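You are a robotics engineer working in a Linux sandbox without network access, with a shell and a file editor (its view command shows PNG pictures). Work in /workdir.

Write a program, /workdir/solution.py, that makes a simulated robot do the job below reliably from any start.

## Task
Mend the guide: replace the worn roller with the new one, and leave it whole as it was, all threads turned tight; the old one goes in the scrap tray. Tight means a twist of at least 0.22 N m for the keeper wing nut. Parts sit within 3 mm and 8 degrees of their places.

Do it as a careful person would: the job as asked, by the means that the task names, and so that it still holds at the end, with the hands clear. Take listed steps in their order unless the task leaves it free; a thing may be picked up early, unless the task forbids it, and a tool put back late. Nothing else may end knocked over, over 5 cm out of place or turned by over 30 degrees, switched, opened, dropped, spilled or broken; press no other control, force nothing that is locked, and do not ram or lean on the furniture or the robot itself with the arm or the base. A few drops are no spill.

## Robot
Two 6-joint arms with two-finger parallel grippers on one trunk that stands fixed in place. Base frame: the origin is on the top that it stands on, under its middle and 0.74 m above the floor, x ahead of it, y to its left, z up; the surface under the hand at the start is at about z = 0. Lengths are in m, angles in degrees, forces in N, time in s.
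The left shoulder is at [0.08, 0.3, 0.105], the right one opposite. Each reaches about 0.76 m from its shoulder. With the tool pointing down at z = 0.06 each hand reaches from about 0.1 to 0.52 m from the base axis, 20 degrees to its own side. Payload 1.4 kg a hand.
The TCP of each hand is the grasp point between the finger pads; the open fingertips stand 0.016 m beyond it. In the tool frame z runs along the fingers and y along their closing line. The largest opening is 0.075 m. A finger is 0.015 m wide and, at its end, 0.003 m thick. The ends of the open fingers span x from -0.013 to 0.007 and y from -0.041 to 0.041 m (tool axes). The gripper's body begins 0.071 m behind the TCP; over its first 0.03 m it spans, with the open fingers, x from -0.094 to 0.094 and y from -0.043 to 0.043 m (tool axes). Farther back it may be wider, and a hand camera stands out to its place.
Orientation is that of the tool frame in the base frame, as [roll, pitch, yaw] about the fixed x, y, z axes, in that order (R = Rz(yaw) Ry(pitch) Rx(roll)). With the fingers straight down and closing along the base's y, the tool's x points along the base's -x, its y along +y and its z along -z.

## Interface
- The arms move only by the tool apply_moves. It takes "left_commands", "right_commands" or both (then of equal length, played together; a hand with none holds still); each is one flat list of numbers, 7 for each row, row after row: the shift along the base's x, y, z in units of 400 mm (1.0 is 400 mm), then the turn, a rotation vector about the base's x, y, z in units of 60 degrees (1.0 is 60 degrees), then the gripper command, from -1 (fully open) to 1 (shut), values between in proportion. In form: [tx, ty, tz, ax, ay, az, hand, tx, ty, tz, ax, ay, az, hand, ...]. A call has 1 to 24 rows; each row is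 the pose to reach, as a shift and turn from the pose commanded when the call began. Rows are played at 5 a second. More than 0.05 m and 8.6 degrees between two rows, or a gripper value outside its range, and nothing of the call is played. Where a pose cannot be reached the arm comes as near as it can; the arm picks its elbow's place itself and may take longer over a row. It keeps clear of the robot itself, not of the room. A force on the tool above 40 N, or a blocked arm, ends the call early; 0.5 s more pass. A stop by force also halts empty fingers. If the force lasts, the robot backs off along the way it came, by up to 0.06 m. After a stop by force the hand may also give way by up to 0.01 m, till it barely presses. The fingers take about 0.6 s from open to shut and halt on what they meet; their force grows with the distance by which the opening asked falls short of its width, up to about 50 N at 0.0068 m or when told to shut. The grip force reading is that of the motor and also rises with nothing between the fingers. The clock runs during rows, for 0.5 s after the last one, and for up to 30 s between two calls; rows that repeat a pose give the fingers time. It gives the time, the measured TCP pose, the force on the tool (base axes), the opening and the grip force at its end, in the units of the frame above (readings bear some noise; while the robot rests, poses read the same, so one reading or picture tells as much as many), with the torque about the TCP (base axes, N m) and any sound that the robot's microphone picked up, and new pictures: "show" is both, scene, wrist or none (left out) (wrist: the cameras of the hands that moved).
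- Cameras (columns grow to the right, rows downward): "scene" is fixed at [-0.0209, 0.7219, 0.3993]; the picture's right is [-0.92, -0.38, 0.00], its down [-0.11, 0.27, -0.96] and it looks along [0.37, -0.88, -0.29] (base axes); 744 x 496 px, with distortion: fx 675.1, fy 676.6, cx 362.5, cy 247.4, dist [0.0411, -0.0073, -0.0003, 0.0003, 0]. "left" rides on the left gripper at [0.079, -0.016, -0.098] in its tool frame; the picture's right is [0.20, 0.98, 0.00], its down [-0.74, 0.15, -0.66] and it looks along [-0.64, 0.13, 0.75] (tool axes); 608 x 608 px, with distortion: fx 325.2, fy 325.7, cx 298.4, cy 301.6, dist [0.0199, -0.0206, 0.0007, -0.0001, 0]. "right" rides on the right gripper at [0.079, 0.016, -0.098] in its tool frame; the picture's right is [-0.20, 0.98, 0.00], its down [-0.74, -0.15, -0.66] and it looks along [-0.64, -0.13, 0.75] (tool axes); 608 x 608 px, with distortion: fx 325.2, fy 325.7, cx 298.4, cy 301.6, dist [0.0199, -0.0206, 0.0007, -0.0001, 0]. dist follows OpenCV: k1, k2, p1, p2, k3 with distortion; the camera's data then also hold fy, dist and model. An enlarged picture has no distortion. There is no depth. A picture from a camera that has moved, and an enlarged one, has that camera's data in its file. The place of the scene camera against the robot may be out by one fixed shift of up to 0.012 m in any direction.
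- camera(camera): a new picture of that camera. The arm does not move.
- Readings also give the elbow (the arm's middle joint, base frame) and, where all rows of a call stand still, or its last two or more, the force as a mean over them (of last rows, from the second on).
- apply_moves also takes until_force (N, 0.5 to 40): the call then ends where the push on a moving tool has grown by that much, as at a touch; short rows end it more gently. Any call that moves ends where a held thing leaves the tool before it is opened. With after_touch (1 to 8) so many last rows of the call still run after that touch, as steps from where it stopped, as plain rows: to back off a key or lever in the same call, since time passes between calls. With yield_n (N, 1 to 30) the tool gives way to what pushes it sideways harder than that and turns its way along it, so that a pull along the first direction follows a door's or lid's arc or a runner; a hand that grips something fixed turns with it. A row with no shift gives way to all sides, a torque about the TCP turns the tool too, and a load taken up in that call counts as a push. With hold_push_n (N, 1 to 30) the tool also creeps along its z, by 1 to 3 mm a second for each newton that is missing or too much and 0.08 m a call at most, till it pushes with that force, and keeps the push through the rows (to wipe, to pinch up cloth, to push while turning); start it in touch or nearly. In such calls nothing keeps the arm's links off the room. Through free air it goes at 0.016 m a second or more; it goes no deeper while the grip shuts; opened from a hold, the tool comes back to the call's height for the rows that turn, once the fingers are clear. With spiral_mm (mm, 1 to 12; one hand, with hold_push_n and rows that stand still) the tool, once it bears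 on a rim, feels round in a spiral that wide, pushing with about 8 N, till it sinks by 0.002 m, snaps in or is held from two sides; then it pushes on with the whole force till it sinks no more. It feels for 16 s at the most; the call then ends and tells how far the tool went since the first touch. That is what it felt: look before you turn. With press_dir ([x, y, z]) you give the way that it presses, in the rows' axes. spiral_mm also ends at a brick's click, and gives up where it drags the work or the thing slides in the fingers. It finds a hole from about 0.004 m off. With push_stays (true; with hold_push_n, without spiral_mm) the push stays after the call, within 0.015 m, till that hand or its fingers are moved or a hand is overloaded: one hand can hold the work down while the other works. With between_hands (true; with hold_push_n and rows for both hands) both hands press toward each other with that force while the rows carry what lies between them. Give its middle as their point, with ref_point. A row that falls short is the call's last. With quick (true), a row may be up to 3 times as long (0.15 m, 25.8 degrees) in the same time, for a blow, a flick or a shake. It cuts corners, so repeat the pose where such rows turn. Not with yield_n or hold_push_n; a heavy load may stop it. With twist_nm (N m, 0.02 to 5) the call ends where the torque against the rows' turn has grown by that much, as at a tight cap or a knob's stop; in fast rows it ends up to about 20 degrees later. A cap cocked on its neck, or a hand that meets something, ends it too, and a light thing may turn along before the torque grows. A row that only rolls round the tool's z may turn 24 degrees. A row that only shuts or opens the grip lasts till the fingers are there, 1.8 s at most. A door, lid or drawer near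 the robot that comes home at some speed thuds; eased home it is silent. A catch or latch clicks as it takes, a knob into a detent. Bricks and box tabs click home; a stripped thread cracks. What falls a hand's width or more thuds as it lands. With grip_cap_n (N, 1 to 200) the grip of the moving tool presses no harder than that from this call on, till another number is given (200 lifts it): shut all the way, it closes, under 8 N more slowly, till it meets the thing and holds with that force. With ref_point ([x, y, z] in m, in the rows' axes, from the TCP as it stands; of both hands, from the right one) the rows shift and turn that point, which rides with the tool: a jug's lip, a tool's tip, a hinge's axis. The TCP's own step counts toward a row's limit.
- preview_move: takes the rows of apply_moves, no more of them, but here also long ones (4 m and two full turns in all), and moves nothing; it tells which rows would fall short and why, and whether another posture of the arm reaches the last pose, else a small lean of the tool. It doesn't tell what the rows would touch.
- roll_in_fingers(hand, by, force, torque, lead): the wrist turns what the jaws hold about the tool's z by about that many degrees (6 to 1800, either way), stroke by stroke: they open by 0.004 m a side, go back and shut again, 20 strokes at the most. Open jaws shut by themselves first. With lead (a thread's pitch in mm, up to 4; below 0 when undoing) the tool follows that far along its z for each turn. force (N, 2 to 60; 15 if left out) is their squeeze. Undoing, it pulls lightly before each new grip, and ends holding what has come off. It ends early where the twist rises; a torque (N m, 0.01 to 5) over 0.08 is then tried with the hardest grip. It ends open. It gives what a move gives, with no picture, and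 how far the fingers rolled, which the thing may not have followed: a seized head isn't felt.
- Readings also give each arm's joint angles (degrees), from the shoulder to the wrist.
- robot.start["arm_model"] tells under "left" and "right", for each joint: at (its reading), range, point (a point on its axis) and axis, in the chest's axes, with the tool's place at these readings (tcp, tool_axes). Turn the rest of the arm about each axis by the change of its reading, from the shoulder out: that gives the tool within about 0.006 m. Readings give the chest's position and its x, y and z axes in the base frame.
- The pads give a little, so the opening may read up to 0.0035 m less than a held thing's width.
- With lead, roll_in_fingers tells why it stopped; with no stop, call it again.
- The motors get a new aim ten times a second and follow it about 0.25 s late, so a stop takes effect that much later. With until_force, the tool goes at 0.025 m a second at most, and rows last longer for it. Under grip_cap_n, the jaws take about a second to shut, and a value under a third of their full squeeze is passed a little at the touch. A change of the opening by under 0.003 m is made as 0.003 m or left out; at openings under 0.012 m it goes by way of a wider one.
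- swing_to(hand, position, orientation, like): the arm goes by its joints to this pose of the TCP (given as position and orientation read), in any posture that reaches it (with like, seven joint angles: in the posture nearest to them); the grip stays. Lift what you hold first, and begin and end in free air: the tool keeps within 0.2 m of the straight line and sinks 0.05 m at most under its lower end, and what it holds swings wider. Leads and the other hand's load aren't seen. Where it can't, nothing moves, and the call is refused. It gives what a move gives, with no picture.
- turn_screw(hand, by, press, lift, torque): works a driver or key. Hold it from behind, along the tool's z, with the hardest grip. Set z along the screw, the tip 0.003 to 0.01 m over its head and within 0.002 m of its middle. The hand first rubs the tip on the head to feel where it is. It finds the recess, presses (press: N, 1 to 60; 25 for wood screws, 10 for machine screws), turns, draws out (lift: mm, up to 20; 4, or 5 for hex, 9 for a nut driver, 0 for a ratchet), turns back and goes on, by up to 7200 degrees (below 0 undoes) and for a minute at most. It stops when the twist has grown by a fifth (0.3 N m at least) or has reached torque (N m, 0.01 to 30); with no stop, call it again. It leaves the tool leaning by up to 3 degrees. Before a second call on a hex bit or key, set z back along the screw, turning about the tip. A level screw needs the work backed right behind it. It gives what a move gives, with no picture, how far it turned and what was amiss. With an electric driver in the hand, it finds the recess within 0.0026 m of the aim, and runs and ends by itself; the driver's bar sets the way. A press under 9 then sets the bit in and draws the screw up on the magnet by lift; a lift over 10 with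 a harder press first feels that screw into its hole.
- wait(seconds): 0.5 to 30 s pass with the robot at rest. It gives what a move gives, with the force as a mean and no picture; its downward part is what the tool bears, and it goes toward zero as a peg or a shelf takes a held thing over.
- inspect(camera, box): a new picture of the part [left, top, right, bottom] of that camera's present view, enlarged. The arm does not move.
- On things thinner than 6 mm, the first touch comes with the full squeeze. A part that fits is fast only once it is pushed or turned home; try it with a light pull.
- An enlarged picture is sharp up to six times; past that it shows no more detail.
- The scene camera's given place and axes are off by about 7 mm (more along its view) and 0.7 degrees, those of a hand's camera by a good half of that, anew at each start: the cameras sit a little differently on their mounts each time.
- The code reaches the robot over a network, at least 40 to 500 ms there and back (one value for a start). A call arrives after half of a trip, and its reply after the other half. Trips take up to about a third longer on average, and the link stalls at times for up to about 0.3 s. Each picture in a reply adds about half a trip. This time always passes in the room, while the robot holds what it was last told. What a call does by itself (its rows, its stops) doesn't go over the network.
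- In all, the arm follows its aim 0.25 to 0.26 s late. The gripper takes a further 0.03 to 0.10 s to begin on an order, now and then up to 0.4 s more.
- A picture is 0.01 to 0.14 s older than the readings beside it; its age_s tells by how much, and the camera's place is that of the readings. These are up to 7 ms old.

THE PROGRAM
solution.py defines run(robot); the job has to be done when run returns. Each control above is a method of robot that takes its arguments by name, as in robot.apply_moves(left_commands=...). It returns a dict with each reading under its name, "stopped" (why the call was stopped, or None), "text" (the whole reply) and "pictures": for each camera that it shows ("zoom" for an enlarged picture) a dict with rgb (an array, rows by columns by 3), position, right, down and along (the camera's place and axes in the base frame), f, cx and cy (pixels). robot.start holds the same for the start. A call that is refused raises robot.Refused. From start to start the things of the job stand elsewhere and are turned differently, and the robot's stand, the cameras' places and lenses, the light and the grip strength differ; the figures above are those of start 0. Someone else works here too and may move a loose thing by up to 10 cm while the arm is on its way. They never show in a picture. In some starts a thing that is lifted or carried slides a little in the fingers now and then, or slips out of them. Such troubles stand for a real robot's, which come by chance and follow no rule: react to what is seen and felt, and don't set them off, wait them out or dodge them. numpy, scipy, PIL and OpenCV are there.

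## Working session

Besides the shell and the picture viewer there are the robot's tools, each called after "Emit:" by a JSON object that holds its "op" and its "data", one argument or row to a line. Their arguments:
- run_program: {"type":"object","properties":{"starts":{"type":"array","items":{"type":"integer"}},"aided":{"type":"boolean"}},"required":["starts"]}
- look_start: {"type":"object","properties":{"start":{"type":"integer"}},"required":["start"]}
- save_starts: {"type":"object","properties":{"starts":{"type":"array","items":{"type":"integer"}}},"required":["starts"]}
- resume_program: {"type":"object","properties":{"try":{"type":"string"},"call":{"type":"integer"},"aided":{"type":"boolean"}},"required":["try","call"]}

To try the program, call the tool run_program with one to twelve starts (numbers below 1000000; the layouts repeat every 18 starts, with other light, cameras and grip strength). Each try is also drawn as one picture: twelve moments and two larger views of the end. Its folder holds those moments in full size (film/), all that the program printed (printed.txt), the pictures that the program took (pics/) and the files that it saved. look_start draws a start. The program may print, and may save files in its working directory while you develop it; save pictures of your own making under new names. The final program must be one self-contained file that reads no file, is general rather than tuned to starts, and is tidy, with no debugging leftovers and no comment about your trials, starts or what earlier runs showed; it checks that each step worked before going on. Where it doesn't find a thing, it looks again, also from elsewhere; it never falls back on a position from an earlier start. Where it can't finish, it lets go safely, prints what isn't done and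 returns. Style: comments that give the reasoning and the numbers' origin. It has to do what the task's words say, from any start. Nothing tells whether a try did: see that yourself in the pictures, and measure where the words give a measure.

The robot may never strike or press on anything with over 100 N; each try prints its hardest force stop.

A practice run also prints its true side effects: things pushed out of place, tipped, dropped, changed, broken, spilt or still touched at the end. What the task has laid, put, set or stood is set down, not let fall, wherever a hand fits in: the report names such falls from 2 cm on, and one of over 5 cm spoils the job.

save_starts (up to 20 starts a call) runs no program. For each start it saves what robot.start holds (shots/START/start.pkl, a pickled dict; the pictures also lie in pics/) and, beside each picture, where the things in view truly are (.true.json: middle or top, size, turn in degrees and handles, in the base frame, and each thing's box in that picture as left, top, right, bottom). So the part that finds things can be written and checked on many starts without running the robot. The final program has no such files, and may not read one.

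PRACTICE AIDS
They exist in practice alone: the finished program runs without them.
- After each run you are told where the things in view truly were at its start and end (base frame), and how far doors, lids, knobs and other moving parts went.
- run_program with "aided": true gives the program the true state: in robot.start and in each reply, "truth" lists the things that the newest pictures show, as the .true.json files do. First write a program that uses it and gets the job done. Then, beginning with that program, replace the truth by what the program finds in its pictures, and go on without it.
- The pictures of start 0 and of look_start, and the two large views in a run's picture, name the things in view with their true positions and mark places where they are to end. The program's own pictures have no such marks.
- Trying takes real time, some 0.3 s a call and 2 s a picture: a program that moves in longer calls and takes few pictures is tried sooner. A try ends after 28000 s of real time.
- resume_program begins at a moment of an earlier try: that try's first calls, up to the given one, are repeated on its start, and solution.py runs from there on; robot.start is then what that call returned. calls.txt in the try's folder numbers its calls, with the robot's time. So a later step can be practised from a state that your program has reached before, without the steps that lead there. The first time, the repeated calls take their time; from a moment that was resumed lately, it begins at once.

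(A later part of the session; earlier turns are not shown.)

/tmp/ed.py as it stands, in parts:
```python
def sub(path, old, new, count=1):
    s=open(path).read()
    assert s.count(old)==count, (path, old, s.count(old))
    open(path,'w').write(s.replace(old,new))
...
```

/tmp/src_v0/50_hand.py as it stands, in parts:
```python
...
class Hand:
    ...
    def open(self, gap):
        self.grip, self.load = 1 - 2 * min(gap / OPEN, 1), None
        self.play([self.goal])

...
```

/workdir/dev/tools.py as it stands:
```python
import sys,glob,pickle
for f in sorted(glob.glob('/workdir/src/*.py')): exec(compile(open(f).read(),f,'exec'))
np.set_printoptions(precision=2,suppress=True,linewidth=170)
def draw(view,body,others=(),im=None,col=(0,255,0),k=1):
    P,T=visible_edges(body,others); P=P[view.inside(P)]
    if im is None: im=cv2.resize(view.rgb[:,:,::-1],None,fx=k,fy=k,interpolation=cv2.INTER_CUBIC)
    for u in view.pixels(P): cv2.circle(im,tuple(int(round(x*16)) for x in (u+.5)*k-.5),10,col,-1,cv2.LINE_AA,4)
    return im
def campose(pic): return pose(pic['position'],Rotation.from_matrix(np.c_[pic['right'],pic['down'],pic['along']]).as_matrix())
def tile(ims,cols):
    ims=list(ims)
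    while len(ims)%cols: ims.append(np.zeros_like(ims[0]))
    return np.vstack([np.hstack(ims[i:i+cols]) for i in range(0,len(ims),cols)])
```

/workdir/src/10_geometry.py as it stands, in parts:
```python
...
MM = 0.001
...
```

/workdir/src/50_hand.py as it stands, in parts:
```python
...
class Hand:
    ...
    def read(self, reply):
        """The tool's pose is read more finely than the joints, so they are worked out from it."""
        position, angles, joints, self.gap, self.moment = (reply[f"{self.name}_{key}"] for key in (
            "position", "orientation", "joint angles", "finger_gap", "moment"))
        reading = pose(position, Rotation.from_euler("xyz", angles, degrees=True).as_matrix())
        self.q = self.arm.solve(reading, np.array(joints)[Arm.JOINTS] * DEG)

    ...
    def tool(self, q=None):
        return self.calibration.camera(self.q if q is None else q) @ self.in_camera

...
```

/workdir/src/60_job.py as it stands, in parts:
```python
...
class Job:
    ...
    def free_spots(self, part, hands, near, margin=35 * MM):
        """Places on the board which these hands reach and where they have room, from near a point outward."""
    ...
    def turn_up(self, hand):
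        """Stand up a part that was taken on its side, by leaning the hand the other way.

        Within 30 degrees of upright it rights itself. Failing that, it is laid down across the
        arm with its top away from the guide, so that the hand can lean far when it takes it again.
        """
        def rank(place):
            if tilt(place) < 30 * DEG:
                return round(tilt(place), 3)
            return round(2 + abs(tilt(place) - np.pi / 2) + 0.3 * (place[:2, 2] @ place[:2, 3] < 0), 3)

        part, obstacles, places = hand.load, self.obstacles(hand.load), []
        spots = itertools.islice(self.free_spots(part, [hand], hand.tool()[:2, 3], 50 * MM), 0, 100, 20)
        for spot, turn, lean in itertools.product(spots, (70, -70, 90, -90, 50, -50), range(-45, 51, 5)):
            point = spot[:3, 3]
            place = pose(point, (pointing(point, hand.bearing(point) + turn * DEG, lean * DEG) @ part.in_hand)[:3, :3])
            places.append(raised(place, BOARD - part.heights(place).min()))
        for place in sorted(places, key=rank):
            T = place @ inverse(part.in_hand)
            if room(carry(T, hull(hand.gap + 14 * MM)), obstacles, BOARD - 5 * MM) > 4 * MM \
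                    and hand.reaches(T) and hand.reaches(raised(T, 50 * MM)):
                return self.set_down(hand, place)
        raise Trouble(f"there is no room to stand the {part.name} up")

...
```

```bash
cd /workdir; cat src/10_geometry.py src/20_shapes.py src/30_vision.py
```

```text
import itertools
from copy import copy
from functools import partial

import cv2
import numpy as np
from scipy.spatial import ConvexHull
from scipy.spatial.transform import Rotation

MM = 0.001
DEG = np.pi / 180
UP = np.array([0.0, 0.0, 1.0])


# ---------------------------------------------------------------- geometry
# Poses are 4 x 4 matrices. A twist is a shift followed by a rotation vector.

def pose(position=(0, 0, 0), rotation=None):
    T = np.eye(4)
    T[:3, 3] = position
    if rotation is not None:
        T[:3, :3] = rotation
    return T


def inverse(T):
    return pose(-T[:3, :3].T @ T[:3, 3], T[:3, :3].T)


def carry(T, points):
    return np.asarray(points) @ T[:3, :3].T + T[:3, 3]


def rot(vector):
    return Rotation.from_rotvec(vector).as_matrix()


def rotvec(R):
    return Rotation.from_matrix(R).as_rotvec()


def yawed(angle):
    return rot(UP * angle)


def unit(v):
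    return v / np.linalg.norm(v, axis=-1, keepdims=True)


def wrap(angle, period=2 * np.pi):
    return (angle + period / 2) % period - period / 2


def at(x=0, y=0, z=0, yaw=0):
    """A level pose, from millimetres."""
    return pose(np.array([x, y, z]) * MM, yawed(yaw))


def shifted(T, shift):
    return pose(T[:3, 3] + shift, T[:3, :3])


def raised(T, height):
    return shifted(T, UP * height)


def turned(T, vector, centre):
    R = rot(vector)
    return pose(centre - R @ centre, R) @ T


def twist(start, end):
    return np.r_[end[:3, 3] - start[:3, 3], rotvec(end[:3, :3] @ start[:3, :3].T)]


def twisted(T, step):
    return pose(T[:3, 3] + step[:3], rot(step[3:]) @ T[:3, :3])


def heading(T):
    return np.arctan2(T[1, 0], T[0, 0])


def tilt(T):
    return np.arccos(np.clip(T[2, 2], -1, 1))


def spread(a, b, step):
    count = max(1, round(abs(b - a) / step))
    return a + (b - a) * (np.arange(count) + 0.5) / count


# ------------------------------------------------------------------ shapes

class Solid:
    """A convex piece of a part, which shows edges and hides what lies behind it.

    edges holds samples of [point, tangent, normal of one face, normal of the other];
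    side is the (radius, bottom, top, step) of a round wall about the z axis.
    """

    def __init__(self, corners, edges=(), side=None):
        self.corners = np.asarray(corners)
        self.planes = np.unique(ConvexHull(corners).equations.round(7), axis=0)
        self.edges = np.concatenate([np.zeros((0, 4, 3)), *edges])
        self.side = side

    def outline(self, eye):
        """Points and tangents of the edges that face the eye."""
        sight = unit(eye - self.edges[:, 0])
        facing = np.einsum("ij,ikj->ik", sight, self.edges[:, 2:]).max(1) > 0.03
        points, tangents = [self.edges[facing, 0]], [self.edges[facing, 1]]
        distance = np.hypot(eye[0], eye[1])
        if self.side and distance > 1.05 * self.side[0]:
            radius, *span = self.side
            heights = spread(*span)[:, None] * UP
            for sign in (-1, 1):
                angle = np.arctan2(eye[1], eye[0]) + sign * np.arccos(radius / distance)
                points.append(heights + [radius * np.cos(angle), radius * np.sin(angle), 0])
                tangents.append(np.tile(UP, (len(heights), 1)))
        return np.concatenate(points), np.concatenate(tangents)

    def clearance(self, points):
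        """A lower bound of the points' distance from the solid."""
        return (points @ self.planes[:, :3].T + self.planes[:, 3]).max(-1)

    def hides(self, points, eye, margin):
        """Whether the line of sight to each point cuts the solid, grown by margin."""
        a = points @ self.planes[:, :3].T + self.planes[:, 3] - margin
        b = eye @ self.planes[:, :3].T + self.planes[:, 3] - margin
        cut = a / np.where(a == b, 1, a - b)
        enter = np.where(a > 0, np.where(b < 0, cut, 2), 0).max(1)
        leave = np.where(b > 0, np.where(a < 0, cut, -1), 1).min(1)
        return enter < leave


def circle(radius, z, faces, step, centre=(0, 0)):
    """Edge samples round the z axis; faces are two normals as (outward, upward)."""
    angle = spread(0, 2 * np.pi, step / radius)
    out = np.c_[np.cos(angle), np.sin(angle), 0 * angle]
    return np.stack([out * radius + [*centre, z], np.cross(UP, out),
                     *[out * r + UP * u for r, u in faces]], 1)


def mouths(radius, height, step, centre=(0, 0)):
    """The two rims of a through hole."""
    return [circle(radius, z, [(0, way)] * 2, step, centre) for z, way in ((0, -1), (height, 1))]


def cylinder(radius, height, chamfer, bore=0, step=1.5):
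    """From millimetres; bore is the radius of the hole's mouth."""
    r, h, c, bore, step = np.array([radius, height, chamfer, bore, step]) * MM
    profile = [(r - c, 0), (r, c), (r, h - c), (r - c, h)]
    faces = [(0, -1), (0.707, -0.707), (1, 0), (0.707, 0.707), (0, 1)]
    edges = [circle(*profile[i], faces[i:i + 2], step) for i in range(4)]
    if bore:
        edges += mouths(bore, h, step)
    corners = [(r * np.cos(a), r * np.sin(a), z) for a in spread(0, 2 * np.pi, 0.4) for z in (0, h)]
    return Solid(corners, edges, (r, c, h - c, step))


def prism(outline, bottom, top, step=3, rounded=False, more_edges=()):
    """From millimetres; the outline runs anticlockwise. Rounded corners show no edge."""
    outline, bottom, top, step = np.array(outline) * MM, bottom * MM, top * MM, step * MM
    outline = np.c_[outline, np.zeros(len(outline))]
    sides = np.roll(outline, -1, 0) - outline
    along = unit(sides)
    out = np.cross(along, UP)
    edges = []
    for i, corner in enumerate(outline):
        for z, face in ((bottom, -UP), (top, UP)):
            edges += [[corner + along[i] * s + UP * z, along[i], out[i], face]
                      for s in spread(0, np.linalg.norm(sides[i]), step)]
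        if not rounded:
            edges += [[corner + UP * z, UP, out[i - 1], out[i]] for z in spread(bottom, top, step)]
    return Solid(np.r_[outline + UP * bottom, outline + UP * top], [np.array(edges), *more_edges])


def block(x0, x1, y0, y1, bottom, top, step=4):
    return prism([(x0, y0), (x1, y0), (x1, y1), (x0, y1)], bottom, top, step)


def rounded_outline(half_x, half_y, radius):
    return [(sx * (half_x - radius) + radius * np.cos(a), sy * (half_y - radius) + radius * np.sin(a))
            for k, (sx, sy) in enumerate([(1, 1), (-1, 1), (-1, -1), (1, -1)])
            for a in np.linspace(k, k + 1, 5) * np.pi / 2]


def placed(T, body):
    """A body is a list of (solid, pose)."""
    return [(solid, T @ place) for solid, place in body]


# The world frame is the guide's own: its origin lies on the bench midway between the two
# posts, x points to the bracket's upright wall, y along the posts. All sizes are those of
# the guide's parts; a part's origin is the middle of its underside.
BOARD = 10 * MM
BOARD_END = 430 * MM
POST_Y = 44 * MM
STUD_TOP = 113 * MM
WING = [(7.5, 2), (15, 5), (20, 13), (20, 19), (17, 22), (13, 21), (7.5, 12)]

BRACKET = [(block(-42, 52, -90, 90, 10, 22), at()), (block(44, 52, -90, 90, 22, 50), at())]
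for _y in (-44, 44):
    BRACKET += [(cylinder(6, 62, 0.3, step=2), at(0, _y, 22)),
                (cylinder(4, 30, 1.2, step=1), at(0, _y, 83))]

WASHER = [(cylinder(13.9, 8, 0.65, 7), at())]
ROLLER = [(cylinder(23.1, 44, 0.65, 7, step=2.5), at())]
COLLAR = [(cylinder(11, 8, 0.65, 5), at())]
PLATE = [(prism(rounded_outline(62, 14, 8), 0, 8, 2.5, True,
                mouths(5 * MM, 8 * MM, 1.5 * MM, (POST_Y, 0))
                + mouths(5 * MM, 8 * MM, 1.5 * MM, (-POST_Y, 0))), at())]
NUT = [(cylinder(9, 12, 0.65, 4.95), at())] + [
    (prism(WING, -2.25, 2.25, 1.5), pose(rotation=yawed(a) @ rot([np.pi / 2, 0, 0]))) for a in (0, np.pi)]
# What points down when a nut has fallen over: it lies on its hub and one wing, or on its hub's rim and both.
NUT_SIDES = [(0.34, 0.94, 0), (-0.34, 0.94, 0), (0, 0.83, 0.56)]
# A round part may lie on its wall, or lean by some 20 degrees on the board's edge or another part.
ROUND_SIDES = [(0, 1, 0), (0, 0.34, -0.94)]
# The plate may lean with one end on the guide.
PLATE_SIDES = [(0.42, 0, -0.91), (0.74, 0, -0.67)]
# The tray is of one colour, so only its outer edges show; its floor and walls are bare solids.
TRAY = [(Solid(block(-80, 80, -50, 50, 0, 4).corners, [prism(rounded_outline(84, 54, 8), 0, 27, 4, True).edges]), at())]
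TRAY += [(Solid(wall.corners), at(yaw=a))
         for wall in (block(-80, 80, 51, 54, 0, 27), block(81, 84, -50, 50, 0, 27)) for a in (0, np.pi)]
# The guide stands in corner blocks on a board, and that on the bench.
GROUND = [(block(-175, 145, -430, 430, 0, 10, 100), at()), (block(-330, 145, -600, 600, -10, 0, 100), at())]

# One finger in the tool's axes, in millimetres, with y counted outward from its pad.
FINGER_TIP = [(-3.6, 0, 16), (7, 0, 15.5), (7.3, 2.9, 15), (-3.6, 2.9, 16)]
FINGER_KNEE = [(-30, 0, -11.5), (8, 0, -11.5), (6.8, 7.7, -11.5), (-30, 7.7, -11.5)]
FINGER_ROOT = [(-70, 1, -58), (10, 1, -58), (8, 25, -58), (-70, 25, -58)]
PAD_EDGES = [((7, 0, 15.5), (-3.6, 0, 16)), ((-3.6, 0, 16), (-17, 0, 2.4)),
             ((-17, 0, 2.4), (-47, 2.2, -29.5))]
BACK_EDGES = [((7.3, 2.9, 15), (6.8, 7.7, -11.5)), ((6.8, 7.7, -11.5), (7.5, 20, -43))]


def finger(side):
    """The finger on the tool's +y or -y side, as two convex pieces."""
    scale = np.array([1, side, 1]) * MM
    edges = []
    for lines, face in ((PAD_EDGES, [0, -side, 0]), (BACK_EDGES, [1, 0, 0])):
        for a, b in np.array(lines) * scale:
            edges += [[a + (b - a) * s, unit(b - a), face, face] for s in np.linspace(0.1, 0.9, 14)]
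    return [Solid(np.array(FINGER_TIP + FINGER_KNEE) * scale, [np.array(edges)]),
            Solid(np.array(FINGER_KNEE + FINGER_ROOT) * scale)]


FINGERS = {side: finger(side) for side in (-1, 1)}
PALM = Solid(np.array(list(itertools.product((-94, 14), (-60, 60), (-110, -58)))) * MM)


def fingers(gap):
    return [(solid, pose((0, side * gap / 2, 0))) for side in FINGERS for solid in FINGERS[side]]


def gripper(gap):
    """Points all over the fingers, their rail, the gripper's body and the camera, in the tool's axes."""
    rings = np.array([FINGER_TIP, FINGER_KNEE, FINGER_ROOT])
    rings = np.concatenate([np.linspace(a, b, 6) for a, b in zip(rings, rings[1:])])
    one = np.linspace(rings, np.roll(rings, 1, 1), 4, endpoint=False).reshape(-1, 3) * MM + [0, gap / 2, 0]
    rest = [point for xs, half, zs in (((-94, -77), 43, [-51]), (range(-94, 12, 21), 43, [-71, -101]),
                                       (range(31, 95, 21), 35, [-92, -125]))
            for point in itertools.product(xs, np.linspace(-half, half, 6), zs)]
    return np.r_[one, one * [1, -1, 1], np.array(rest) * MM]


# The wrist rolls about an axis 44 mm beside the tool's, and its motors stand out by up to 75 mm.
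WRIST = np.array([(75 * np.cos(a) - 44, 75 * np.sin(a), z)
                  for a in spread(0, 2 * np.pi, 0.3) for z in range(-140, -261, -20)]) * MM


def hull(gap):
    return np.r_[gripper(gap), WRIST]

# ------------------------------------------------------------------ vision
# Things are found by laying the edges of their known shapes on the edges of a picture.

BINS = 12
FOUND = 0.53  # A thing is there when a picture confirms a good half of its edges.
RANDOM = np.random.default_rng(0)


class View:
    """A picture without distortion. Points are in the camera's frame."""

    def __init__(self, picture):
        self.rgb = picture["rgb"]
        self.size = np.array(self.rgb.shape[1::-1])
        self.focal = np.array([picture["f"], picture.get("fy", picture["f"])])
        self.centre = np.array([picture["cx"], picture["cy"]])
        if "dist" in picture:
            K = np.r_[np.c_[np.diag(self.focal), self.centre], [UP]]
            maps = cv2.initUndistortRectifyMap(K, np.array(picture["dist"], float), None, K,
                                               self.rgb.shape[1::-1], cv2.CV_32FC1)
            self.rgb = cv2.remap(self.rgb, *maps, cv2.INTER_CUBIC, borderMode=cv2.BORDER_REPLICATE)
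        # On a log scale an edge is as strong in the shade as in the light.
        self.log = np.log(cv2.GaussianBlur(self.rgb.astype(np.float32), (0, 0), 0.7) + 20)
        self.distances = None

    def pixels(self, points):
        return points[..., :2] / np.maximum(points[..., 2:], 0.005) * self.focal + self.centre

    def rays(self, pixels):
        flat = (np.atleast_2d(pixels) - self.centre) / self.focal
        return np.c_[flat, np.ones(len(flat))]

    def inside(self, points):
        pixels = self.pixels(points)
        return (points[..., 2] > 0.02) & ((pixels > 4) & (pixels < self.size - 5)).all(-1)

    def sample(self, image, pixels):
        x, y = np.moveaxis(pixels.astype(np.float32), -1, 0)
        return cv2.remap(image, x, y, cv2.INTER_LINEAR, borderMode=cv2.BORDER_REPLICATE)

    def edge_distances(self):
        """For each of BINS directions, every pixel's distance from an edge that runs that way."""
        if self.distances is None:
            image = cv2.GaussianBlur(self.log, (0, 0), 0.8)
            gx, gy = (cv2.Sobel(image, cv2.CV_32F, *order) / 8 for order in ((1, 0), (0, 1)))
            xx, yy, xy = (gx * gx).sum(2), (gy * gy).sum(2), (gx * gy).sum(2)
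            angle = np.arctan2(2 * xy, xx - yy) / 2
            strength = 4000 * np.sqrt((xx + yy) / 2 + np.hypot((xx - yy) / 2, xy))
            edges = cv2.Canny((strength * np.cos(angle)).astype(np.int16),
                              (strength * np.sin(angle)).astype(np.int16), 80, 160, L2gradient=True)
            self.distances = np.stack([
                cv2.distanceTransform(
                    ((edges == 0) | (abs(wrap(angle - k * np.pi / BINS, np.pi)) > 17 * DEG))
                    .astype(np.uint8), cv2.DIST_L2, 3) for k in range(BINS)]).clip(0, 1000)
        return self.distances

    def agreement(self, points, tangents, motions, blur):
        """How well the edge samples lie on like edges after each of many motions, 0 to 1."""
        turns = motions[:, :3, :3].transpose(0, 2, 1).astype(np.float32)
        points = points.astype(np.float32) @ turns + motions[:, None, :3, 3].astype(np.float32)
        tangents = tangents.astype(np.float32) @ turns
        run = tangents[..., :2] * points[..., 2:] - points[..., :2] * tangents[..., 2:]
        way = np.rint(np.arctan2(run[..., 0], -run[..., 1]) * BINS / np.pi).astype(int) % BINS
        pixels = np.rint(self.pixels(points)).astype(int)
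        inside = ((pixels >= 0) & (pixels < self.size)).all(-1)
        distance = self.edge_distances()[way, pixels[..., 1] * inside, pixels[..., 0] * inside]
        return np.where(inside, 1 / (1 + (distance / blur) ** 2), 0.25).mean(1)

    def match(self, points, tangents, blur):
        """For each edge sample its normal, the way along it to the nearest edge, and a weight."""
        pixels = self.pixels(points)
        along = unit(self.pixels(points + 1e-4 * tangents) - pixels)
        normal = np.c_[along[:, 1], -along[:, 0]]
        reach = np.ceil(2.5 * blur) + 1
        steps = np.arange(-reach, reach + 0.1, 0.5)
        lines = pixels[:, None] + steps[:, None] * normal[:, None]
        profile = sum(self.sample(self.log, lines + s * along[:, None]) for s in (-1.5, 0, 1.5)) / 3
        slope = np.linalg.norm(profile[:, 2:] - profile[:, :-2], axis=2)
        before, here, after, steps = slope[:, :-2], slope[:, 1:-1], slope[:, 2:], steps[2:-2]
        weight = ((here >= before) & (here > after)) * here ** 2 / (here ** 2 + 0.04 ** 2) \
            * np.exp(-0.5 * (steps / blur) ** 2)
        best = np.arange(len(points)), weight.argmax(1)
        bend = np.minimum(before[best] - 2 * here[best] + after[best], -1e-9)
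        offset = steps[best[1]] + np.clip(0.25 * (before[best] - after[best]) / bend, -0.5, 0.5)
        return normal, offset, weight[best]


def unhidden(points, others, margin):
    seen = np.ones(len(points), bool)
    for solid, place in others:
        back = inverse(place)
        seen &= ~solid.hides(carry(back, points), back[:3, 3], margin)
    return seen


def visible_edges(body, others):
    """Edge samples of a body that the camera sees past its own pieces and the others."""
    points, tangents, owner = [], [], []
    for i, (solid, place) in enumerate(body):
        p, t = solid.outline(inverse(place)[:3, 3])
        points.append(carry(place, p))
        tangents.append(t @ place[:3, :3].T)
        owner.append(np.full(len(p), i))
    points, tangents, owner = map(np.concatenate, (points, tangents, owner))
    seen = unhidden(points, others, -0.2 * MM)
    for i, piece in enumerate(body):
        seen &= unhidden(points, [piece], -0.2 * MM) | (owner == i)
    return points[seen], tangents[seen]


class Fit:
    """The pose of a body in the camera's frame, from one or more views taken at one place.

    guess is what is believed beforehand, and doubt its standard deviation as a twist along
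    and about the axes of the pose pivot. score is the share of the visible edges that the views
    confirm. A few edges fit by chance, so merit is less where over 40 % of them are hidden.
    """

    def __init__(self, views, body, guess, pivot, doubt, others=(), seek=1000):
        self.body, self.guess, self.pivot, self.others = body, guess, pivot, others
        self.doubt = np.asarray(doubt, float)
        self.state = np.zeros(6)
        self.score, self.count, self.information = 0.0, 0, np.zeros((6, 6))
        if seek:
            self.seek(views[0], seek)
        for used in range(1, len(views) + 1):
            for blur in (3, 2, 1.4, 1):
                self.refine(views[:used], blur)
        self.pose = self.motions(self.state[None])[0] @ guess
        self.seen = self.count / max(1, len(visible_edges(placed(self.pose, body), ())[0]))
        self.merit = self.score * min(1, self.seen / 0.6)

    def motions(self, states):
        steps = states * self.doubt
        local = np.tile(np.eye(4), (len(steps), 1, 1))
        local[:, :3, :3], local[:, :3, 3] = rot(steps[:, 3:]), steps[:, :3]
        return self.pivot @ local @ inverse(self.pivot)

    def edges(self):
        """The motion from the guess so far, and the edge samples that are visible after it."""
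        motion = self.motions(self.state[None])[0]
        return motion, *visible_edges(placed(motion @ self.guess, self.body), self.others)

    def seek(self, view, count):
        """Narrow a cloud of random poses down to the best few, as the edges get sharper."""
        states = RANDOM.normal(size=(3 * count, 6))
        for turn in range(9):
            if turn % 3 == 0:
                motion, points, tangents = self.edges()
                some = RANDOM.permutation(np.flatnonzero(view.inside(points)))[:200]
                if len(some) < 10:
                    return
                back = inverse(motion)
                points, tangents = carry(back, points[some]), tangents[some] @ back[:3, :3].T
            scale = 0.72 ** turn
            merit = view.agreement(points, tangents, self.motions(states), max(1.5, 7 * scale))
            best = states[np.argsort(0.002 * (states ** 2).sum(1) - merit)[:40]]
            states = np.r_[best, RANDOM.choice(best, count) + RANDOM.normal(size=(count, 6)) * 0.45 * scale]
            self.state = best[0]

    def refine(self, views, blur):
        """Gauss-Newton steps on the distances to the nearest edges."""
        first, all_points, all_tangents = self.edges()
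        axes = self.pivot[:3, :3]
        for _ in range(3):
            motion = self.motions(self.state[None])[0]
            since = motion @ inverse(first)
            centre = carry(motion, self.pivot[:3, 3])
            information, pull, weights = np.zeros((6, 6)), np.zeros(6), [[0]]
            for view in views:
                inside = view.inside(carry(since, all_points))
                self.count = inside.sum()
                if self.count < 10:
                    continue
                points = carry(since, all_points[inside])
                normal, offset, weight = view.match(points, all_tangents[inside] @ since[:3, :3].T, blur)
                across = normal * view.focal
                rate = np.c_[across, -(across * points[:, :2]).sum(1) / points[:, 2]] / points[:, 2:]
                J = np.c_[rate @ axes, np.cross(points - centre, rate) @ axes]
                # Neighbouring samples err alike, so each counts as uncertain by twice the blur.
                information += J.T @ (J * weight[:, None]) / (2 * blur) ** 2
                pull += J.T @ (weight * offset) / (2 * blur) ** 2
                weights.append(weight)
            self.score, self.information = np.concatenate(weights).mean(), information
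            self.state = self.state + np.linalg.solve(
                information * np.outer(self.doubt, self.doubt) + np.eye(6), pull * self.doubt - self.state)


def scan(view, camera, body, places, count):
    """Of many places in the world, the count best for a body that lie apart from each other.

    Places that stand alike and near each other show the same edges, so these are worked
    out once for each group.
    """
    places = inverse(camera) @ np.array(places)
    places = places[view.inside(places[:, :3, 3])]
    eyes = unit(np.einsum("nji,nj->ni", places[:, :3, :3], -places[:, :3, 3]))
    groups = np.unique(np.rint(eyes * 4), axis=0, return_inverse=True)[1].ravel()
    merit = np.zeros(len(places))
    for group in set(groups):
        members = np.flatnonzero(groups == group)
        middle = places[members[len(members) // 2]]
        points, tangents = visible_edges(placed(middle, body), ())
        some = RANDOM.permutation(len(points))[:120]
        points, tangents = carry(inverse(middle), points[some]), tangents[some] @ middle[:3, :3]
        merit[members] = view.agreement(points, tangents, places[members], 3)
    best = []
    while len(best) < count and merit.any():
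        best.append(camera @ places[merit.argmax()])
        merit[np.linalg.norm(places[:, :3, 3] - places[merit.argmax(), :3, 3], axis=1) < 15 * MM] = 0
    return best
```

```bash
cd /workdir; cat /tmp/t7.py; cat /tmp/ed.py; cat dev/mock.py; cat dev/p3.py; cat dev/build.sh; nproc
```

```text
# kinematic check: how many picks does a lying part need, anywhere on the board?
exec(open('/workdir/dev/tools.py').read())
import json,time,collections
class Rb: pass
rng=np.random.default_rng(int(sys.argv[1]))
res=collections.Counter()
for trial in range(int(sys.argv[2])):
    n=int(rng.choice([0,1,9,13,3])); rb=Rb(); rb.start=pickle.load(open(f'/workdir/shots/{n}/start.pkl','rb'))
    T=[t for f in glob.glob(f'/workdir/shots/{n}/pics/*.true.json') for t in json.load(open(f))['things'] if t['name']=='keeper plate'][0]['centre']
    job=Job(rb); B=inverse(pose([T[0],T[1],0])); job.left.calibration.base=job.right.calibration.base=B
    job.tray.pose=at(60,-235,10,np.pi/2); job.tray.lost=False
    kind=rng.choice(['nut126','nut126','nut90','roller','collar']); part=dict(nut126=job.nuts[0],nut90=job.nuts[0],roller=job.worn,collar=job.collars[0])[kind]
    part.mounted=False
    rests=list(part.rests(.004))[dict(nut126=3,nut90=1,roller=1,collar=1)[kind]]
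    while True:
        part.pose=at(rng.uniform(-150,80),rng.uniform(-120,280),10,rng.uniform(0,7))@rests[0]
        if room(carry(part.pose,part.points),job.obstacles(part))>.002: break
    p0=(part.position/MM).round(); log=[]; t0=time.time()
    for k in range(5):
        for h in (job.left,job.right):
            g=job.grip_for(h,part)
            if g: break
        if not g: log.append('NOGRIP'); break
        h.q=h.goal=h.joints([g[0]],h.arm.zero)[0]; h.gap=g[1]; part.flip(-g[0][:3,2]); part.face(-g[0][:3,0]); part.in_hand=inverse(g[0])@part.pose; h.load=part
        out=[]; job.set_down=lambda h,p:out.append(p)
        try: job.turn_up(h)
        except Trouble: log.append('NOROOM'); break
        h.load=None; P=out[0]; log.append('%s %.0f>%.0f'%(h.name[0],np.arccos(-g[0][2,2])/DEG,tilt(P)/DEG))
        if tilt(P)<35*DEG: break
        want=126*DEG if tilt(P)>105*DEG and part.body is NUT else 90*DEG
        P=turned(P,unit(np.cross(UP,P[:3,2]))*(want-tilt(P)),P[:3,3]); part.pose=raised(P,BOARD-part.heights(P).min())
    res[kind,log[-1] if log[-1][0]=='N' else len(log)]+=1
    if log[-1][0]=='N' or len(log)>2: print(n,kind,p0,log,'%.1fs'%(time.time()-t0),flush=True)
print(sorted(res.items(),key=str))
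def sub(path, old, new, count=1):
    s=open(path).read()
    assert s.count(old)==count, (path, old, s.count(old))
    open(path,'w').write(s.replace(old,new))
def between(path, a, b, new):
    s=open(path).read(); i=s.index(a); j=s.index(b,i); assert s.count(a)==1,(a,s.count(a))
    open(path,'w').write(s[:i]+new+s[j:])
G,S,V,A,H,J=['/workdir/src/'+f for f in '10_geometry.py 20_shapes.py 30_vision.py 40_arm.py 50_hand.py 60_job.py'.split()]
# kinematic mock: python3 dev/mock.py START...
import sys, json, time
exec(open('/workdir/dev/tools.py').read())
class Mock:
    class Refused(Exception): pass
    def __init__(s, n):
        s.start = pickle.load(open(f'/workdir/shots/{n}/start.pkl', 'rb'))
        s.things = {}
        for f in glob.glob(f'/workdir/shots/{n}/pics/*.true.json'):
            for t in json.load(open(f))['things']:
                if 'centre' in t: s.things[t['name'], tuple(t['centre'])] = t
        s.things = list(s.things.values())
        c = s.get('keeper plate')[0]['centre']; s.W = pose([c[0], c[1], 0])
        s.clock = 0; s.calls = 0; s.pics = 0; s.contact = 0; s.low = (1, ''); s.st = {}
        for h in ('left', 'right'):
            a = Arm(s.start, h); s.st[h] = dict(arm=a, q=a.zero, T=a.forward(a.zero)[0], gap=.075)
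    def get(s, n): return [t for t in s.things if t['name'] == n]
    def apply_moves(s, left_commands=None, right_commands=None, quick=False, twist_nm=None, **kw):
        h = 'left' if left_commands else 'right'; rows = np.reshape(left_commands or right_commands, (-1, 7)); S = s.st[h]
        assert len(rows) <= 24 and abs(rows[:, 6]).max() <= 1
        T0 = prev = S['T']; H = getattr(s.job, h); stopped = None
        for r in rows:
            T = twisted(T0, r[:6] * np.repeat([.4, 60 * DEG], 3)); d = twist(prev, T); k = 3 if quick else 1
            assert np.linalg.norm(d[:3]) <= .05 * k and np.linalg.norm(d[3:]) <= 8.6 * DEG * k, d
            prev = T; S['q'] = S['arm'].solve(T, S['q'])
            over = np.maximum(S['q'] - S['arm'].high, S['arm'].low - S['q'])
            if over.max() > 0 or abs(twist(S['arm'].forward(S['q'])[0], T)).max() > 1e-3: print('   LIMIT', h, S['q'] / DEG)
            want = .0375 * (1 - r[6]); tool = H.tool(S['q']); tip = carry(tool, TIP); S['gap'] = want; held = None
            for p in s.job.parts:
                if p.width and want < p.width and (H.load is p or S.get('held') is p or (H.load is None and not p.lost and np.linalg.norm(carry(p.pose, UP * p.hold) - tip) < .004)): S['gap'] = p.width; held = p
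            S['held'] = held
            if held: s.contact += .2
            if r[6] == rows[-1, 6] and H.awake and s.job.new.home is not None:
                near = [p for p in s.job.parts if p.width and not p.lost and np.linalg.norm(carry(p.pose, UP * p.hold)[:2] - tip[:2]) < .012]
                pts = carry(tool, hull(S['gap'])); ob = [o for o in s.job.obstacles(held, *near)]
                if near or held: ob = [o for o in ob if np.linalg.norm(o[1][:2, 3] - tip[:2]) > .012]
                c = room(pts, ob)
                if c < s.low[0]: s.low = (c, 'tip %s' % (tip / MM).round())
        S['T'] = prev; s.clock += .2 * len(rows) + .8; s.calls += 1
        if held: s.contact += .8
        out = dict(text='', stopped=None)
        q = S['q'] - (H.pushing(S['q'], H.load.weight) if H.load else 0)
        if held and held.body is NUT and held.mounted and held.position[2] < THREAD_TOP - 1e-5:
            q = H.joints([raised(H.tool(q), held.position[2] + held.hold - carry(H.tool(q), TIP)[2])], q)[0]
        T = S['arm'].forward(q)[0]
        out.update({h + '_position': T[:3, 3], h + '_orientation': Rotation.from_matrix(T[:3, :3]).as_euler('xyz', degrees=True), h + '_finger_gap': S['gap'], h + '_moment': [0, 0, 1.0 * bool(held and held.body is NUT and held.position[2] < SEAT + 1e-4)], h + '_joint angles': np.insert(q, 2, 0) / DEG})
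        return out
def one(n):
    R = Mock(n); job = R.job = Job(R); B = inverse(R.W)
    def view(self, points=None): R.pics += 1; return 1
    Hand.view = view; Hand.locate = lambda *a: True; Hand.find_fingers = lambda *a: True; Job.measure = lambda *a: True
    def see_nut(s, nut, doubt): R.pics += 2
    Job.see_nut = see_nut
    def survey(s):
        s.use(s.left); s.lookout(s.left, np.array([.37, .1])); s.left.calibration.base = s.right.calibration.base = B
        for turn in (-0.5, 0.6, 0): s.travel(s.left, pointing(np.array([-0.03, 0.02, 0.15]), s.left.bearing(np.zeros(2)) + turn, LEAN))
        s.worn.name, s.new.home, s.shades = 'worn roller', s.worn.home, [3, 5]
    Job.survey = survey
    def spot(s, hand, part, target):
        t = R.get('scrap tray')[0] if part is s.tray else min(R.get('new roller'), key=lambda t: t['centre'][2])
        Rm = yawed(t['yaw'] * DEG) if part is s.tray else rot([0, -t['tilt'] * DEG, 0])
        s.overlook(hand, target); part = copy(part); part.pose = B @ pose(t['centre'], Rm) @ pose(-UP * part.height / 2); return part
    Job.spot = spot
    line_ = []
    for name, step in job.steps():
        t0 = R.clock; R.low = (1, '')
        step()
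        line_.append('%s:%.0fs/%.0f' % (name.split()[0], R.clock - t0, R.low[0] / MM))
    print(n, 'clock %.0f contact %.0f calls %d pics %d' % (R.clock, R.contact, R.calls, R.pics), 'slants', [round(job.slant_for(x) / DEG) for x in job.nuts], ' '.join(line_), flush=True)
for n in sys.argv[1:]:
    try: one(int(n))
    except Trouble as e: print(n, 'TROUBLE', e)
def plan(job):
    S = job.steps(); rng = np.random.default_rng(STARTNO)
    def topple(part, leans, height):
        h = job.left
        job.take(h, part)
        spot = job.free_spot(part, [h], np.array([-0.06, 0.17]) + rng.normal(size=2) * 0.03, 60 * MM)[:3, 3]
        for _ in range(200):
            T = pointing(spot, h.bearing(spot) + rng.uniform(-110, 110) * DEG, rng.uniform(*leans) * DEG)
            low = min(part.heights(T @ part.in_hand).min() - height, carry(T, hull(OPEN))[:, 2].min() - 0.012)
            T = raised(T, BOARD - low)
            if h.reaches(T) and room(carry(T, hull(OPEN)), job.obstacles(part)) > 0.02: break
        else: L('NO TOPPLE POSE'); return
        job.travel(h, T, 5 * MM); h.follow(); L('TOPPLE', ps(part.pose))
        h.load = None; part.lost = True
        h.play([h.goal] * 3, OPEN)
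        h.slide(raised(h.tool(), 0.05), 10 * MM)
    def regain(part):
        job.take(job.left, part); L('REGAINED', ps(part.pose), 'in hand', ps(part.in_hand))
    def tests(part, n, leans, height):
        return [x for _ in range(n) for x in (('topple', partial(topple, part, leans, height)), ('regain', partial(regain, part)))] + [('aside', partial(job.lay_aside, part))]
    if STARTNO % 3 == 0:
        return [S[0]] + tests(job.new, 5, (-44, -34), 0.008)
    return [S[0], S[1]] + tests(job.nuts[0], 5, (-40, -15), 0.04) + tests(job.collars[0], 2, (-44, -40), 0.03)
#!/bin/bash
# build.sh [experiment.py]: src + hooks + experiment -> solution.py
cd /workdir
if [ -z "$1" ]; then cat src/*.py > solution.py; else cat src/*.py dev/hooks.py "$@" > solution.py; fi
python3 -m py_compile solution.py
2
```

```bash
cd /workdir; cat dev/harness.py; cat dev/summ.py
```

```text
import os, sys, traceback
STARTNO = int(os.getcwd().split('start')[-1].split('_')[0]) if 'start' in os.getcwd() else -1
DEPTH = [0]
NAMES = {id(NUT): 'keeper wing nut', id(COLLAR): 'spacer collar', id(PLATE): 'keeper plate', id(WASHER): 'bronze washer', id(ROLLER): 'roller', id(TRAY): 'scrap tray'}
def L(*a): log('  ' * DEPTH[0] + ' '.join(map(str, a)))
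def mm(v): return '[%s]' % ' '.join('%.1f' % x for x in np.asarray(v) / MM)
def truth_of(body, place):
    R = SPY[0]
    if not R.truth or id(body) not in NAMES or JOB[0].new.home is None: return ''
    t = R.truth['things'] if isinstance(R.truth, dict) else R.truth
    b = [x for x in t if x['name'] == 'guide bracket']
    if b: W = pose([*b[0]['centre'][:2], 0], yawed((b[0]['yaw'] + 90) * DEG)) @ at(-5); ORIGIN[0] = inverse(W)
    c = [x for x in t if NAMES[id(body)] in x['name'] and 'centre' in x]
    if not c or ORIGIN[0] is None: return 'truth -'
    h = {id(NUT): 11, id(ROLLER): 22, id(TRAY): 14}.get(id(body), 4) * MM
    mid = carry(place, UP * h)
    x = min(c, key=lambda x: np.linalg.norm(carry(ORIGIN[0], x['centre']) - mid))
    return 'true mid %s yaw %.0f tilt %.0f err %s' % (mm(carry(ORIGIN[0], x['centre'])), x['yaw'], x['tilt'], mm(mid - carry(ORIGIN[0], x['centre'])))
SPY, JOB, ORIGIN = [None], [None], [None]
def wrapped(cls, name, before=None, after=None):
    f = getattr(cls, name)
    def g(s, *a, **k):
        if before: before(s, *a, **k)
        DEPTH[0] += bool(before)
        try: r = f(s, *a, **k)
        finally: DEPTH[0] -= bool(before)
        if after: after(s, r, *a, **k)
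        return r
    setattr(cls, name, g)
def brief(x):
    return x.name if hasattr(x, 'name') else ps(x) if getattr(x, 'shape', 0) == (4, 4) else mm(x) if isinstance(x, np.ndarray) else '%.3g' % x if isinstance(x, float) else str(x)[:20]
for n_ in 'survey search take pick empty_hand_ lift set_down let_go thread_on pass_ledge approach comes_off recover wake withdraw spot turn_up tighten confirm give_up'.split():
    if hasattr(Job, n_):
        wrapped(Job, n_, lambda s, *a, n_=n_, **k: L(n_.upper(), '#%d t%.0f' % (SPY[0].n, SPY[0].moved['clock']), *map(brief, a)),
                (lambda s, r, *a, n_=n_, **k: L('->', bool(r))) if n_ in ('pass_ledge', 'comes_off', 'spot', 'confirm', 'tighten') else None)
def fit_done(s, fit, views, body, place, doubt, others=(), pivot=None):
    name = NAMES.get(id(body), 'guide').split()[-1]; p = pose(pivot) if pivot is not None else place
    L('fit', name, '#%d %.2f v%.1f' % (SPY[0].n, fit.score, fit.seen), 'moved', tw(twist(p, fit.place @ inverse(place) @ p)), *([ps(fit.place), truth_of(body, fit.place)] if name != 'guide' else []))
    FITS[0] += 1
    overlay('o%03d_%s_%d' % (SPY[0].n, name, FITS[0]), views[-1], [placed(fit.pose, body)], fit.others)
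    RECORD.append(dict(n=SPY[0].n, name=name, camera=s.camera(), in_camera=s.in_camera, gap=s.gap, guess=place, place=fit.place, score=fit.score, doubt=doubt, hand=s.name,
                       parts=[(p.pose, p.mounted, p.lost) for p in JOB[0].parts], truth=SPY[0].truth, seen=fit.seen))
FITS, RECORD = [0], []
wrapped(Hand, 'fit', None, fit_done)
def moved(tag):
    def after(s, r, T, *a, **k):
        T = T[-1] if isinstance(T, list) else T
        d = twist(T, s.tool()); d[:3] = s.miss(T)
        L(tag, 'tip', mm(carry(s.tool(), TIP)), 'miss', tw(d), SPY[0].feel(s.name), *(['sag', np.round(s.sag / DEG, 1)] if tag == 'settle' else []))
    return after
_shake = Hand.shake
def shake(s, poses, *a, **k):
    r = _shake(s, poses, *a, **k); caller = sys._getframe(1).f_code.co_name
    moved(caller)(s, r, poses); return r
Hand.shake = shake
_play = Hand.play
def play(s, path=(), gap=None, **o):
    r = _play(s, path, gap, **o); caller = sys._getframe(1).f_code.co_name
    if caller != 'shake':
        d = twist(s.tool(s.goal), s.tool()); L(caller, 'rows', len(path), 'yaw %.1f' % (facing(s.tool(), 0) / DEG), 'lag', tw(d), SPY[0].feel(s.name), o or '')
    return r
Hand.play = play
wrapped(Hand, 'find_fingers', None, lambda s, r, v: L('fingers', r, tw(twist(np.eye(4), s.mount @ s.in_camera))))
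HAND_KEYS = 'q grip sag awake gap goal aim in_camera'.split()
def checkpoint(job, k):
    st = dict(k=k, n=SPY[0].n, start={a: b for a, b in FIRST[0].items()}, shades=job.shades, active=job.active.name, origin=ORIGIN[0],
              parts=[{a: b for a, b in p.__dict__.items() if a not in ('body', 'points', 'width', 'hold', 'weight', 'height', 'radius')} for p in job.parts])
    for h in (job.left, job.right):
        st[h.name] = dict({a: getattr(h, a) for a in HAND_KEYS}, load=job.parts.index(h.load) if h.load else None, cal={a: b for a, b in h.calibration.__dict__.items() if a != 'arm'})
    dump('ck%02d' % k, st); dump('record', RECORD)
FIRST = [None]
def begin(robot):
    R = SPY[0] = Spy(robot); k = 0
    if robot.start['clock'] > 0:
        here = robot.start
        import glob
        st = [pickle.load(open(f, 'rb')) for f in open('/workdir/dev/resume.txt').read().split()]
        st = min(st, key=lambda st: abs(Arm(st['start'], 'left').forward(st['left']['q'])[0][:3, 3] - here['left_position']).max() if 'left_position' in here else 0)
        R.start = FIRST[0] = st['start']; R.n = st['n']; k = st['k']; ORIGIN[0] = st['origin']
        job = JOB[0] = Job(R); job.active = getattr(job, st['active']); job.shades = st['shades']
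        for p, d in zip(job.parts, st['parts']): p.__dict__.update(d)
        for h in (job.left, job.right):
            d = st[h.name]; h.__dict__.update({a: d[a] for a in HAND_KEYS}); h.calibration.__dict__.update(d['cal']); h.load = None if d['load'] is None else job.parts[d['load']]
    else:
        FIRST[0] = robot.start; job = JOB[0] = Job(R)
    return job, k
_print = print
def print(*a, **k):
    _print(*a, **k)
    if 'file' not in k: log('PRINT', *a)
def play_steps(job, steps, k=0):
    for k, (name, step) in list(enumerate(steps))[k:]:
        DEPTH[0] = 0; log('=== %d %s #%d t%.0f real %.0f' % (k, name, SPY[0].n, SPY[0].moved['clock'], time.time() - T0))
        if not job.attempt(step):
            print('Not done', k, name)
            if hasattr(job, 'give_up'): job.give_up()
            return False
        if 'clock' not in SPY[0].last: job.active.play([job.active.goal])
        checkpoint(job, k + 1)
    log('=== end #%d t%.0f real %.0f' % (SPY[0].n, SPY[0].moved['clock'], time.time() - T0)); return True
T0 = time.time()
def run(robot):
    job, k = begin(robot)
    try: play_steps(job, plan(job) if 'plan' in globals() else job.steps(), k)
    except Exception: log(traceback.format_exc()); raise
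    finally: dump('record', RECORD)
# summ.py RUN : one block per start
import sys,glob,re
for d in sorted(glob.glob('/workdir/runs/%s_start*'%sys.argv[1]),key=lambda d:int(d.split('start')[-1])):
    if len(sys.argv)>2 and d.split('start')[-1] not in sys.argv[2:]: continue
    out=[]; 
    for l in open(d+'/log.txt'):
        if l.startswith('==='):
            m=re.search(r'=== (\w+).* t(\d+)',l); out.append('%s@%s'%m.groups())
        elif l.startswith('PRINT'): out.append('\n   <'+l[6:].strip().replace('Noticed that ','')+'>')
        elif '! call' in l and not re.search(r"None \['hardest", l) and 'twist' not in l and 'torque' not in l: out.append('\n   !'+l.strip()[7:150])
        elif 'Traceback' in l: out.append('TRACEBACK')
        elif re.match(r'\s*(SEARCH|TURN_UP)',l): out.append('('+' '.join(l.split()[:2]+l.split()[3:])+')')
    print(d.split('/')[-1],' '.join(out))
```

```bash
cd /workdir; python3 - <<'E'
exec(open('/tmp/ed.py').read())
sub(J,"""        spots = itertools.islice(self.free_spots(part, [hand], hand.tool()[:2, 3], 50 * MM), 0, 100, 20)
""","""        own_side = np.array([-0.06, 0.25 * hand.outward])
        spots = itertools.islice(self.free_spots(part, [hand], own_side, 50 * MM), 0, 100, 20)
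""")
E
sed -i 's/job.free_spot(part, \[h\], \(.*\), 60 \* MM)\[:3, 3\]/next(job.free_spots(part, [h], \1, 60 * MM))[:3, 3]/' dev/p3.py; grep -n free_spot dev/p3.py
cat dev/tools.py | head -30
(timeout 500 python3 /tmp/t7.py 1 60 > /tmp/t7a.txt 2>&1 &) ; timeout 500 python3 /tmp/t7.py 2 60; sleep 5; cat /tmp/t7a.txt
```

```text
6:        spot = next(job.free_spots(part, [h], np.array([-0.06, 0.17]) + rng.normal(size=2) * 0.03, 60 * MM))[:3, 3]
import sys,glob,pickle
for f in sorted(glob.glob('/workdir/src/*.py')): exec(compile(open(f).read(),f,'exec'))
np.set_printoptions(precision=2,suppress=True,linewidth=170)
def draw(view,body,others=(),im=None,col=(0,255,0),k=1):
    P,T=visible_edges(body,others); P=P[view.inside(P)]
    if im is None: im=cv2.resize(view.rgb[:,:,::-1],None,fx=k,fy=k,interpolation=cv2.INTER_CUBIC)
    for u in view.pixels(P): cv2.circle(im,tuple(int(round(x*16)) for x in (u+.5)*k-.5),10,col,-1,cv2.LINE_AA,4)
    return im
def campose(pic): return pose(pic['position'],Rotation.from_matrix(np.c_[pic['right'],pic['down'],pic['along']]).as_matrix())
def tile(ims,cols):
    ims=list(ims)
    while len(ims)%cols: ims.append(np.zeros_like(ims[0]))
    return np.vstack([np.hstack(ims[i:i+cols]) for i in range(0,len(ims),cols)])
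0 nut126 [-69.  75.  24.] ['NOGRIP'] 0.1s
[((np.str_('collar'), 1), 9), ((np.str_('collar'), 2), 1), ((np.str_('nut126'), 'NOGRIP'), 1), ((np.str_('nut126'), 2), 23), ((np.str_('nut90'), 1), 13), ((np.str_('nut90'), 2), 1), ((np.str_('roller'), 1), 11), ((np.str_('roller'), 2), 1)]
3 collar [ 69. -56.  21.] ['NOGRIP'] 0.3s
0 nut90 [-57.  63.  19.] ['NOGRIP'] 0.1s
0 nut90 [ 14. 102.  19.] ['NOGRIP'] 0.1s
13 collar [  70. -112.   21.] ['NOGRIP'] 0.3s
[((np.str_('collar'), 'NOGRIP'), 2), ((np.str_('collar'), 1), 11), ((np.str_('collar'), 2), 1), ((np.str_('nut126'), 2), 20), ((np.str_('nut90'), 'NOGRIP'), 2), ((np.str_('nut90'), 1), 5), ((np.str_('nut90'), 2), 3), ((np.str_('roller'), 1), 14), ((np.str_('roller'), 2), 2)]
```

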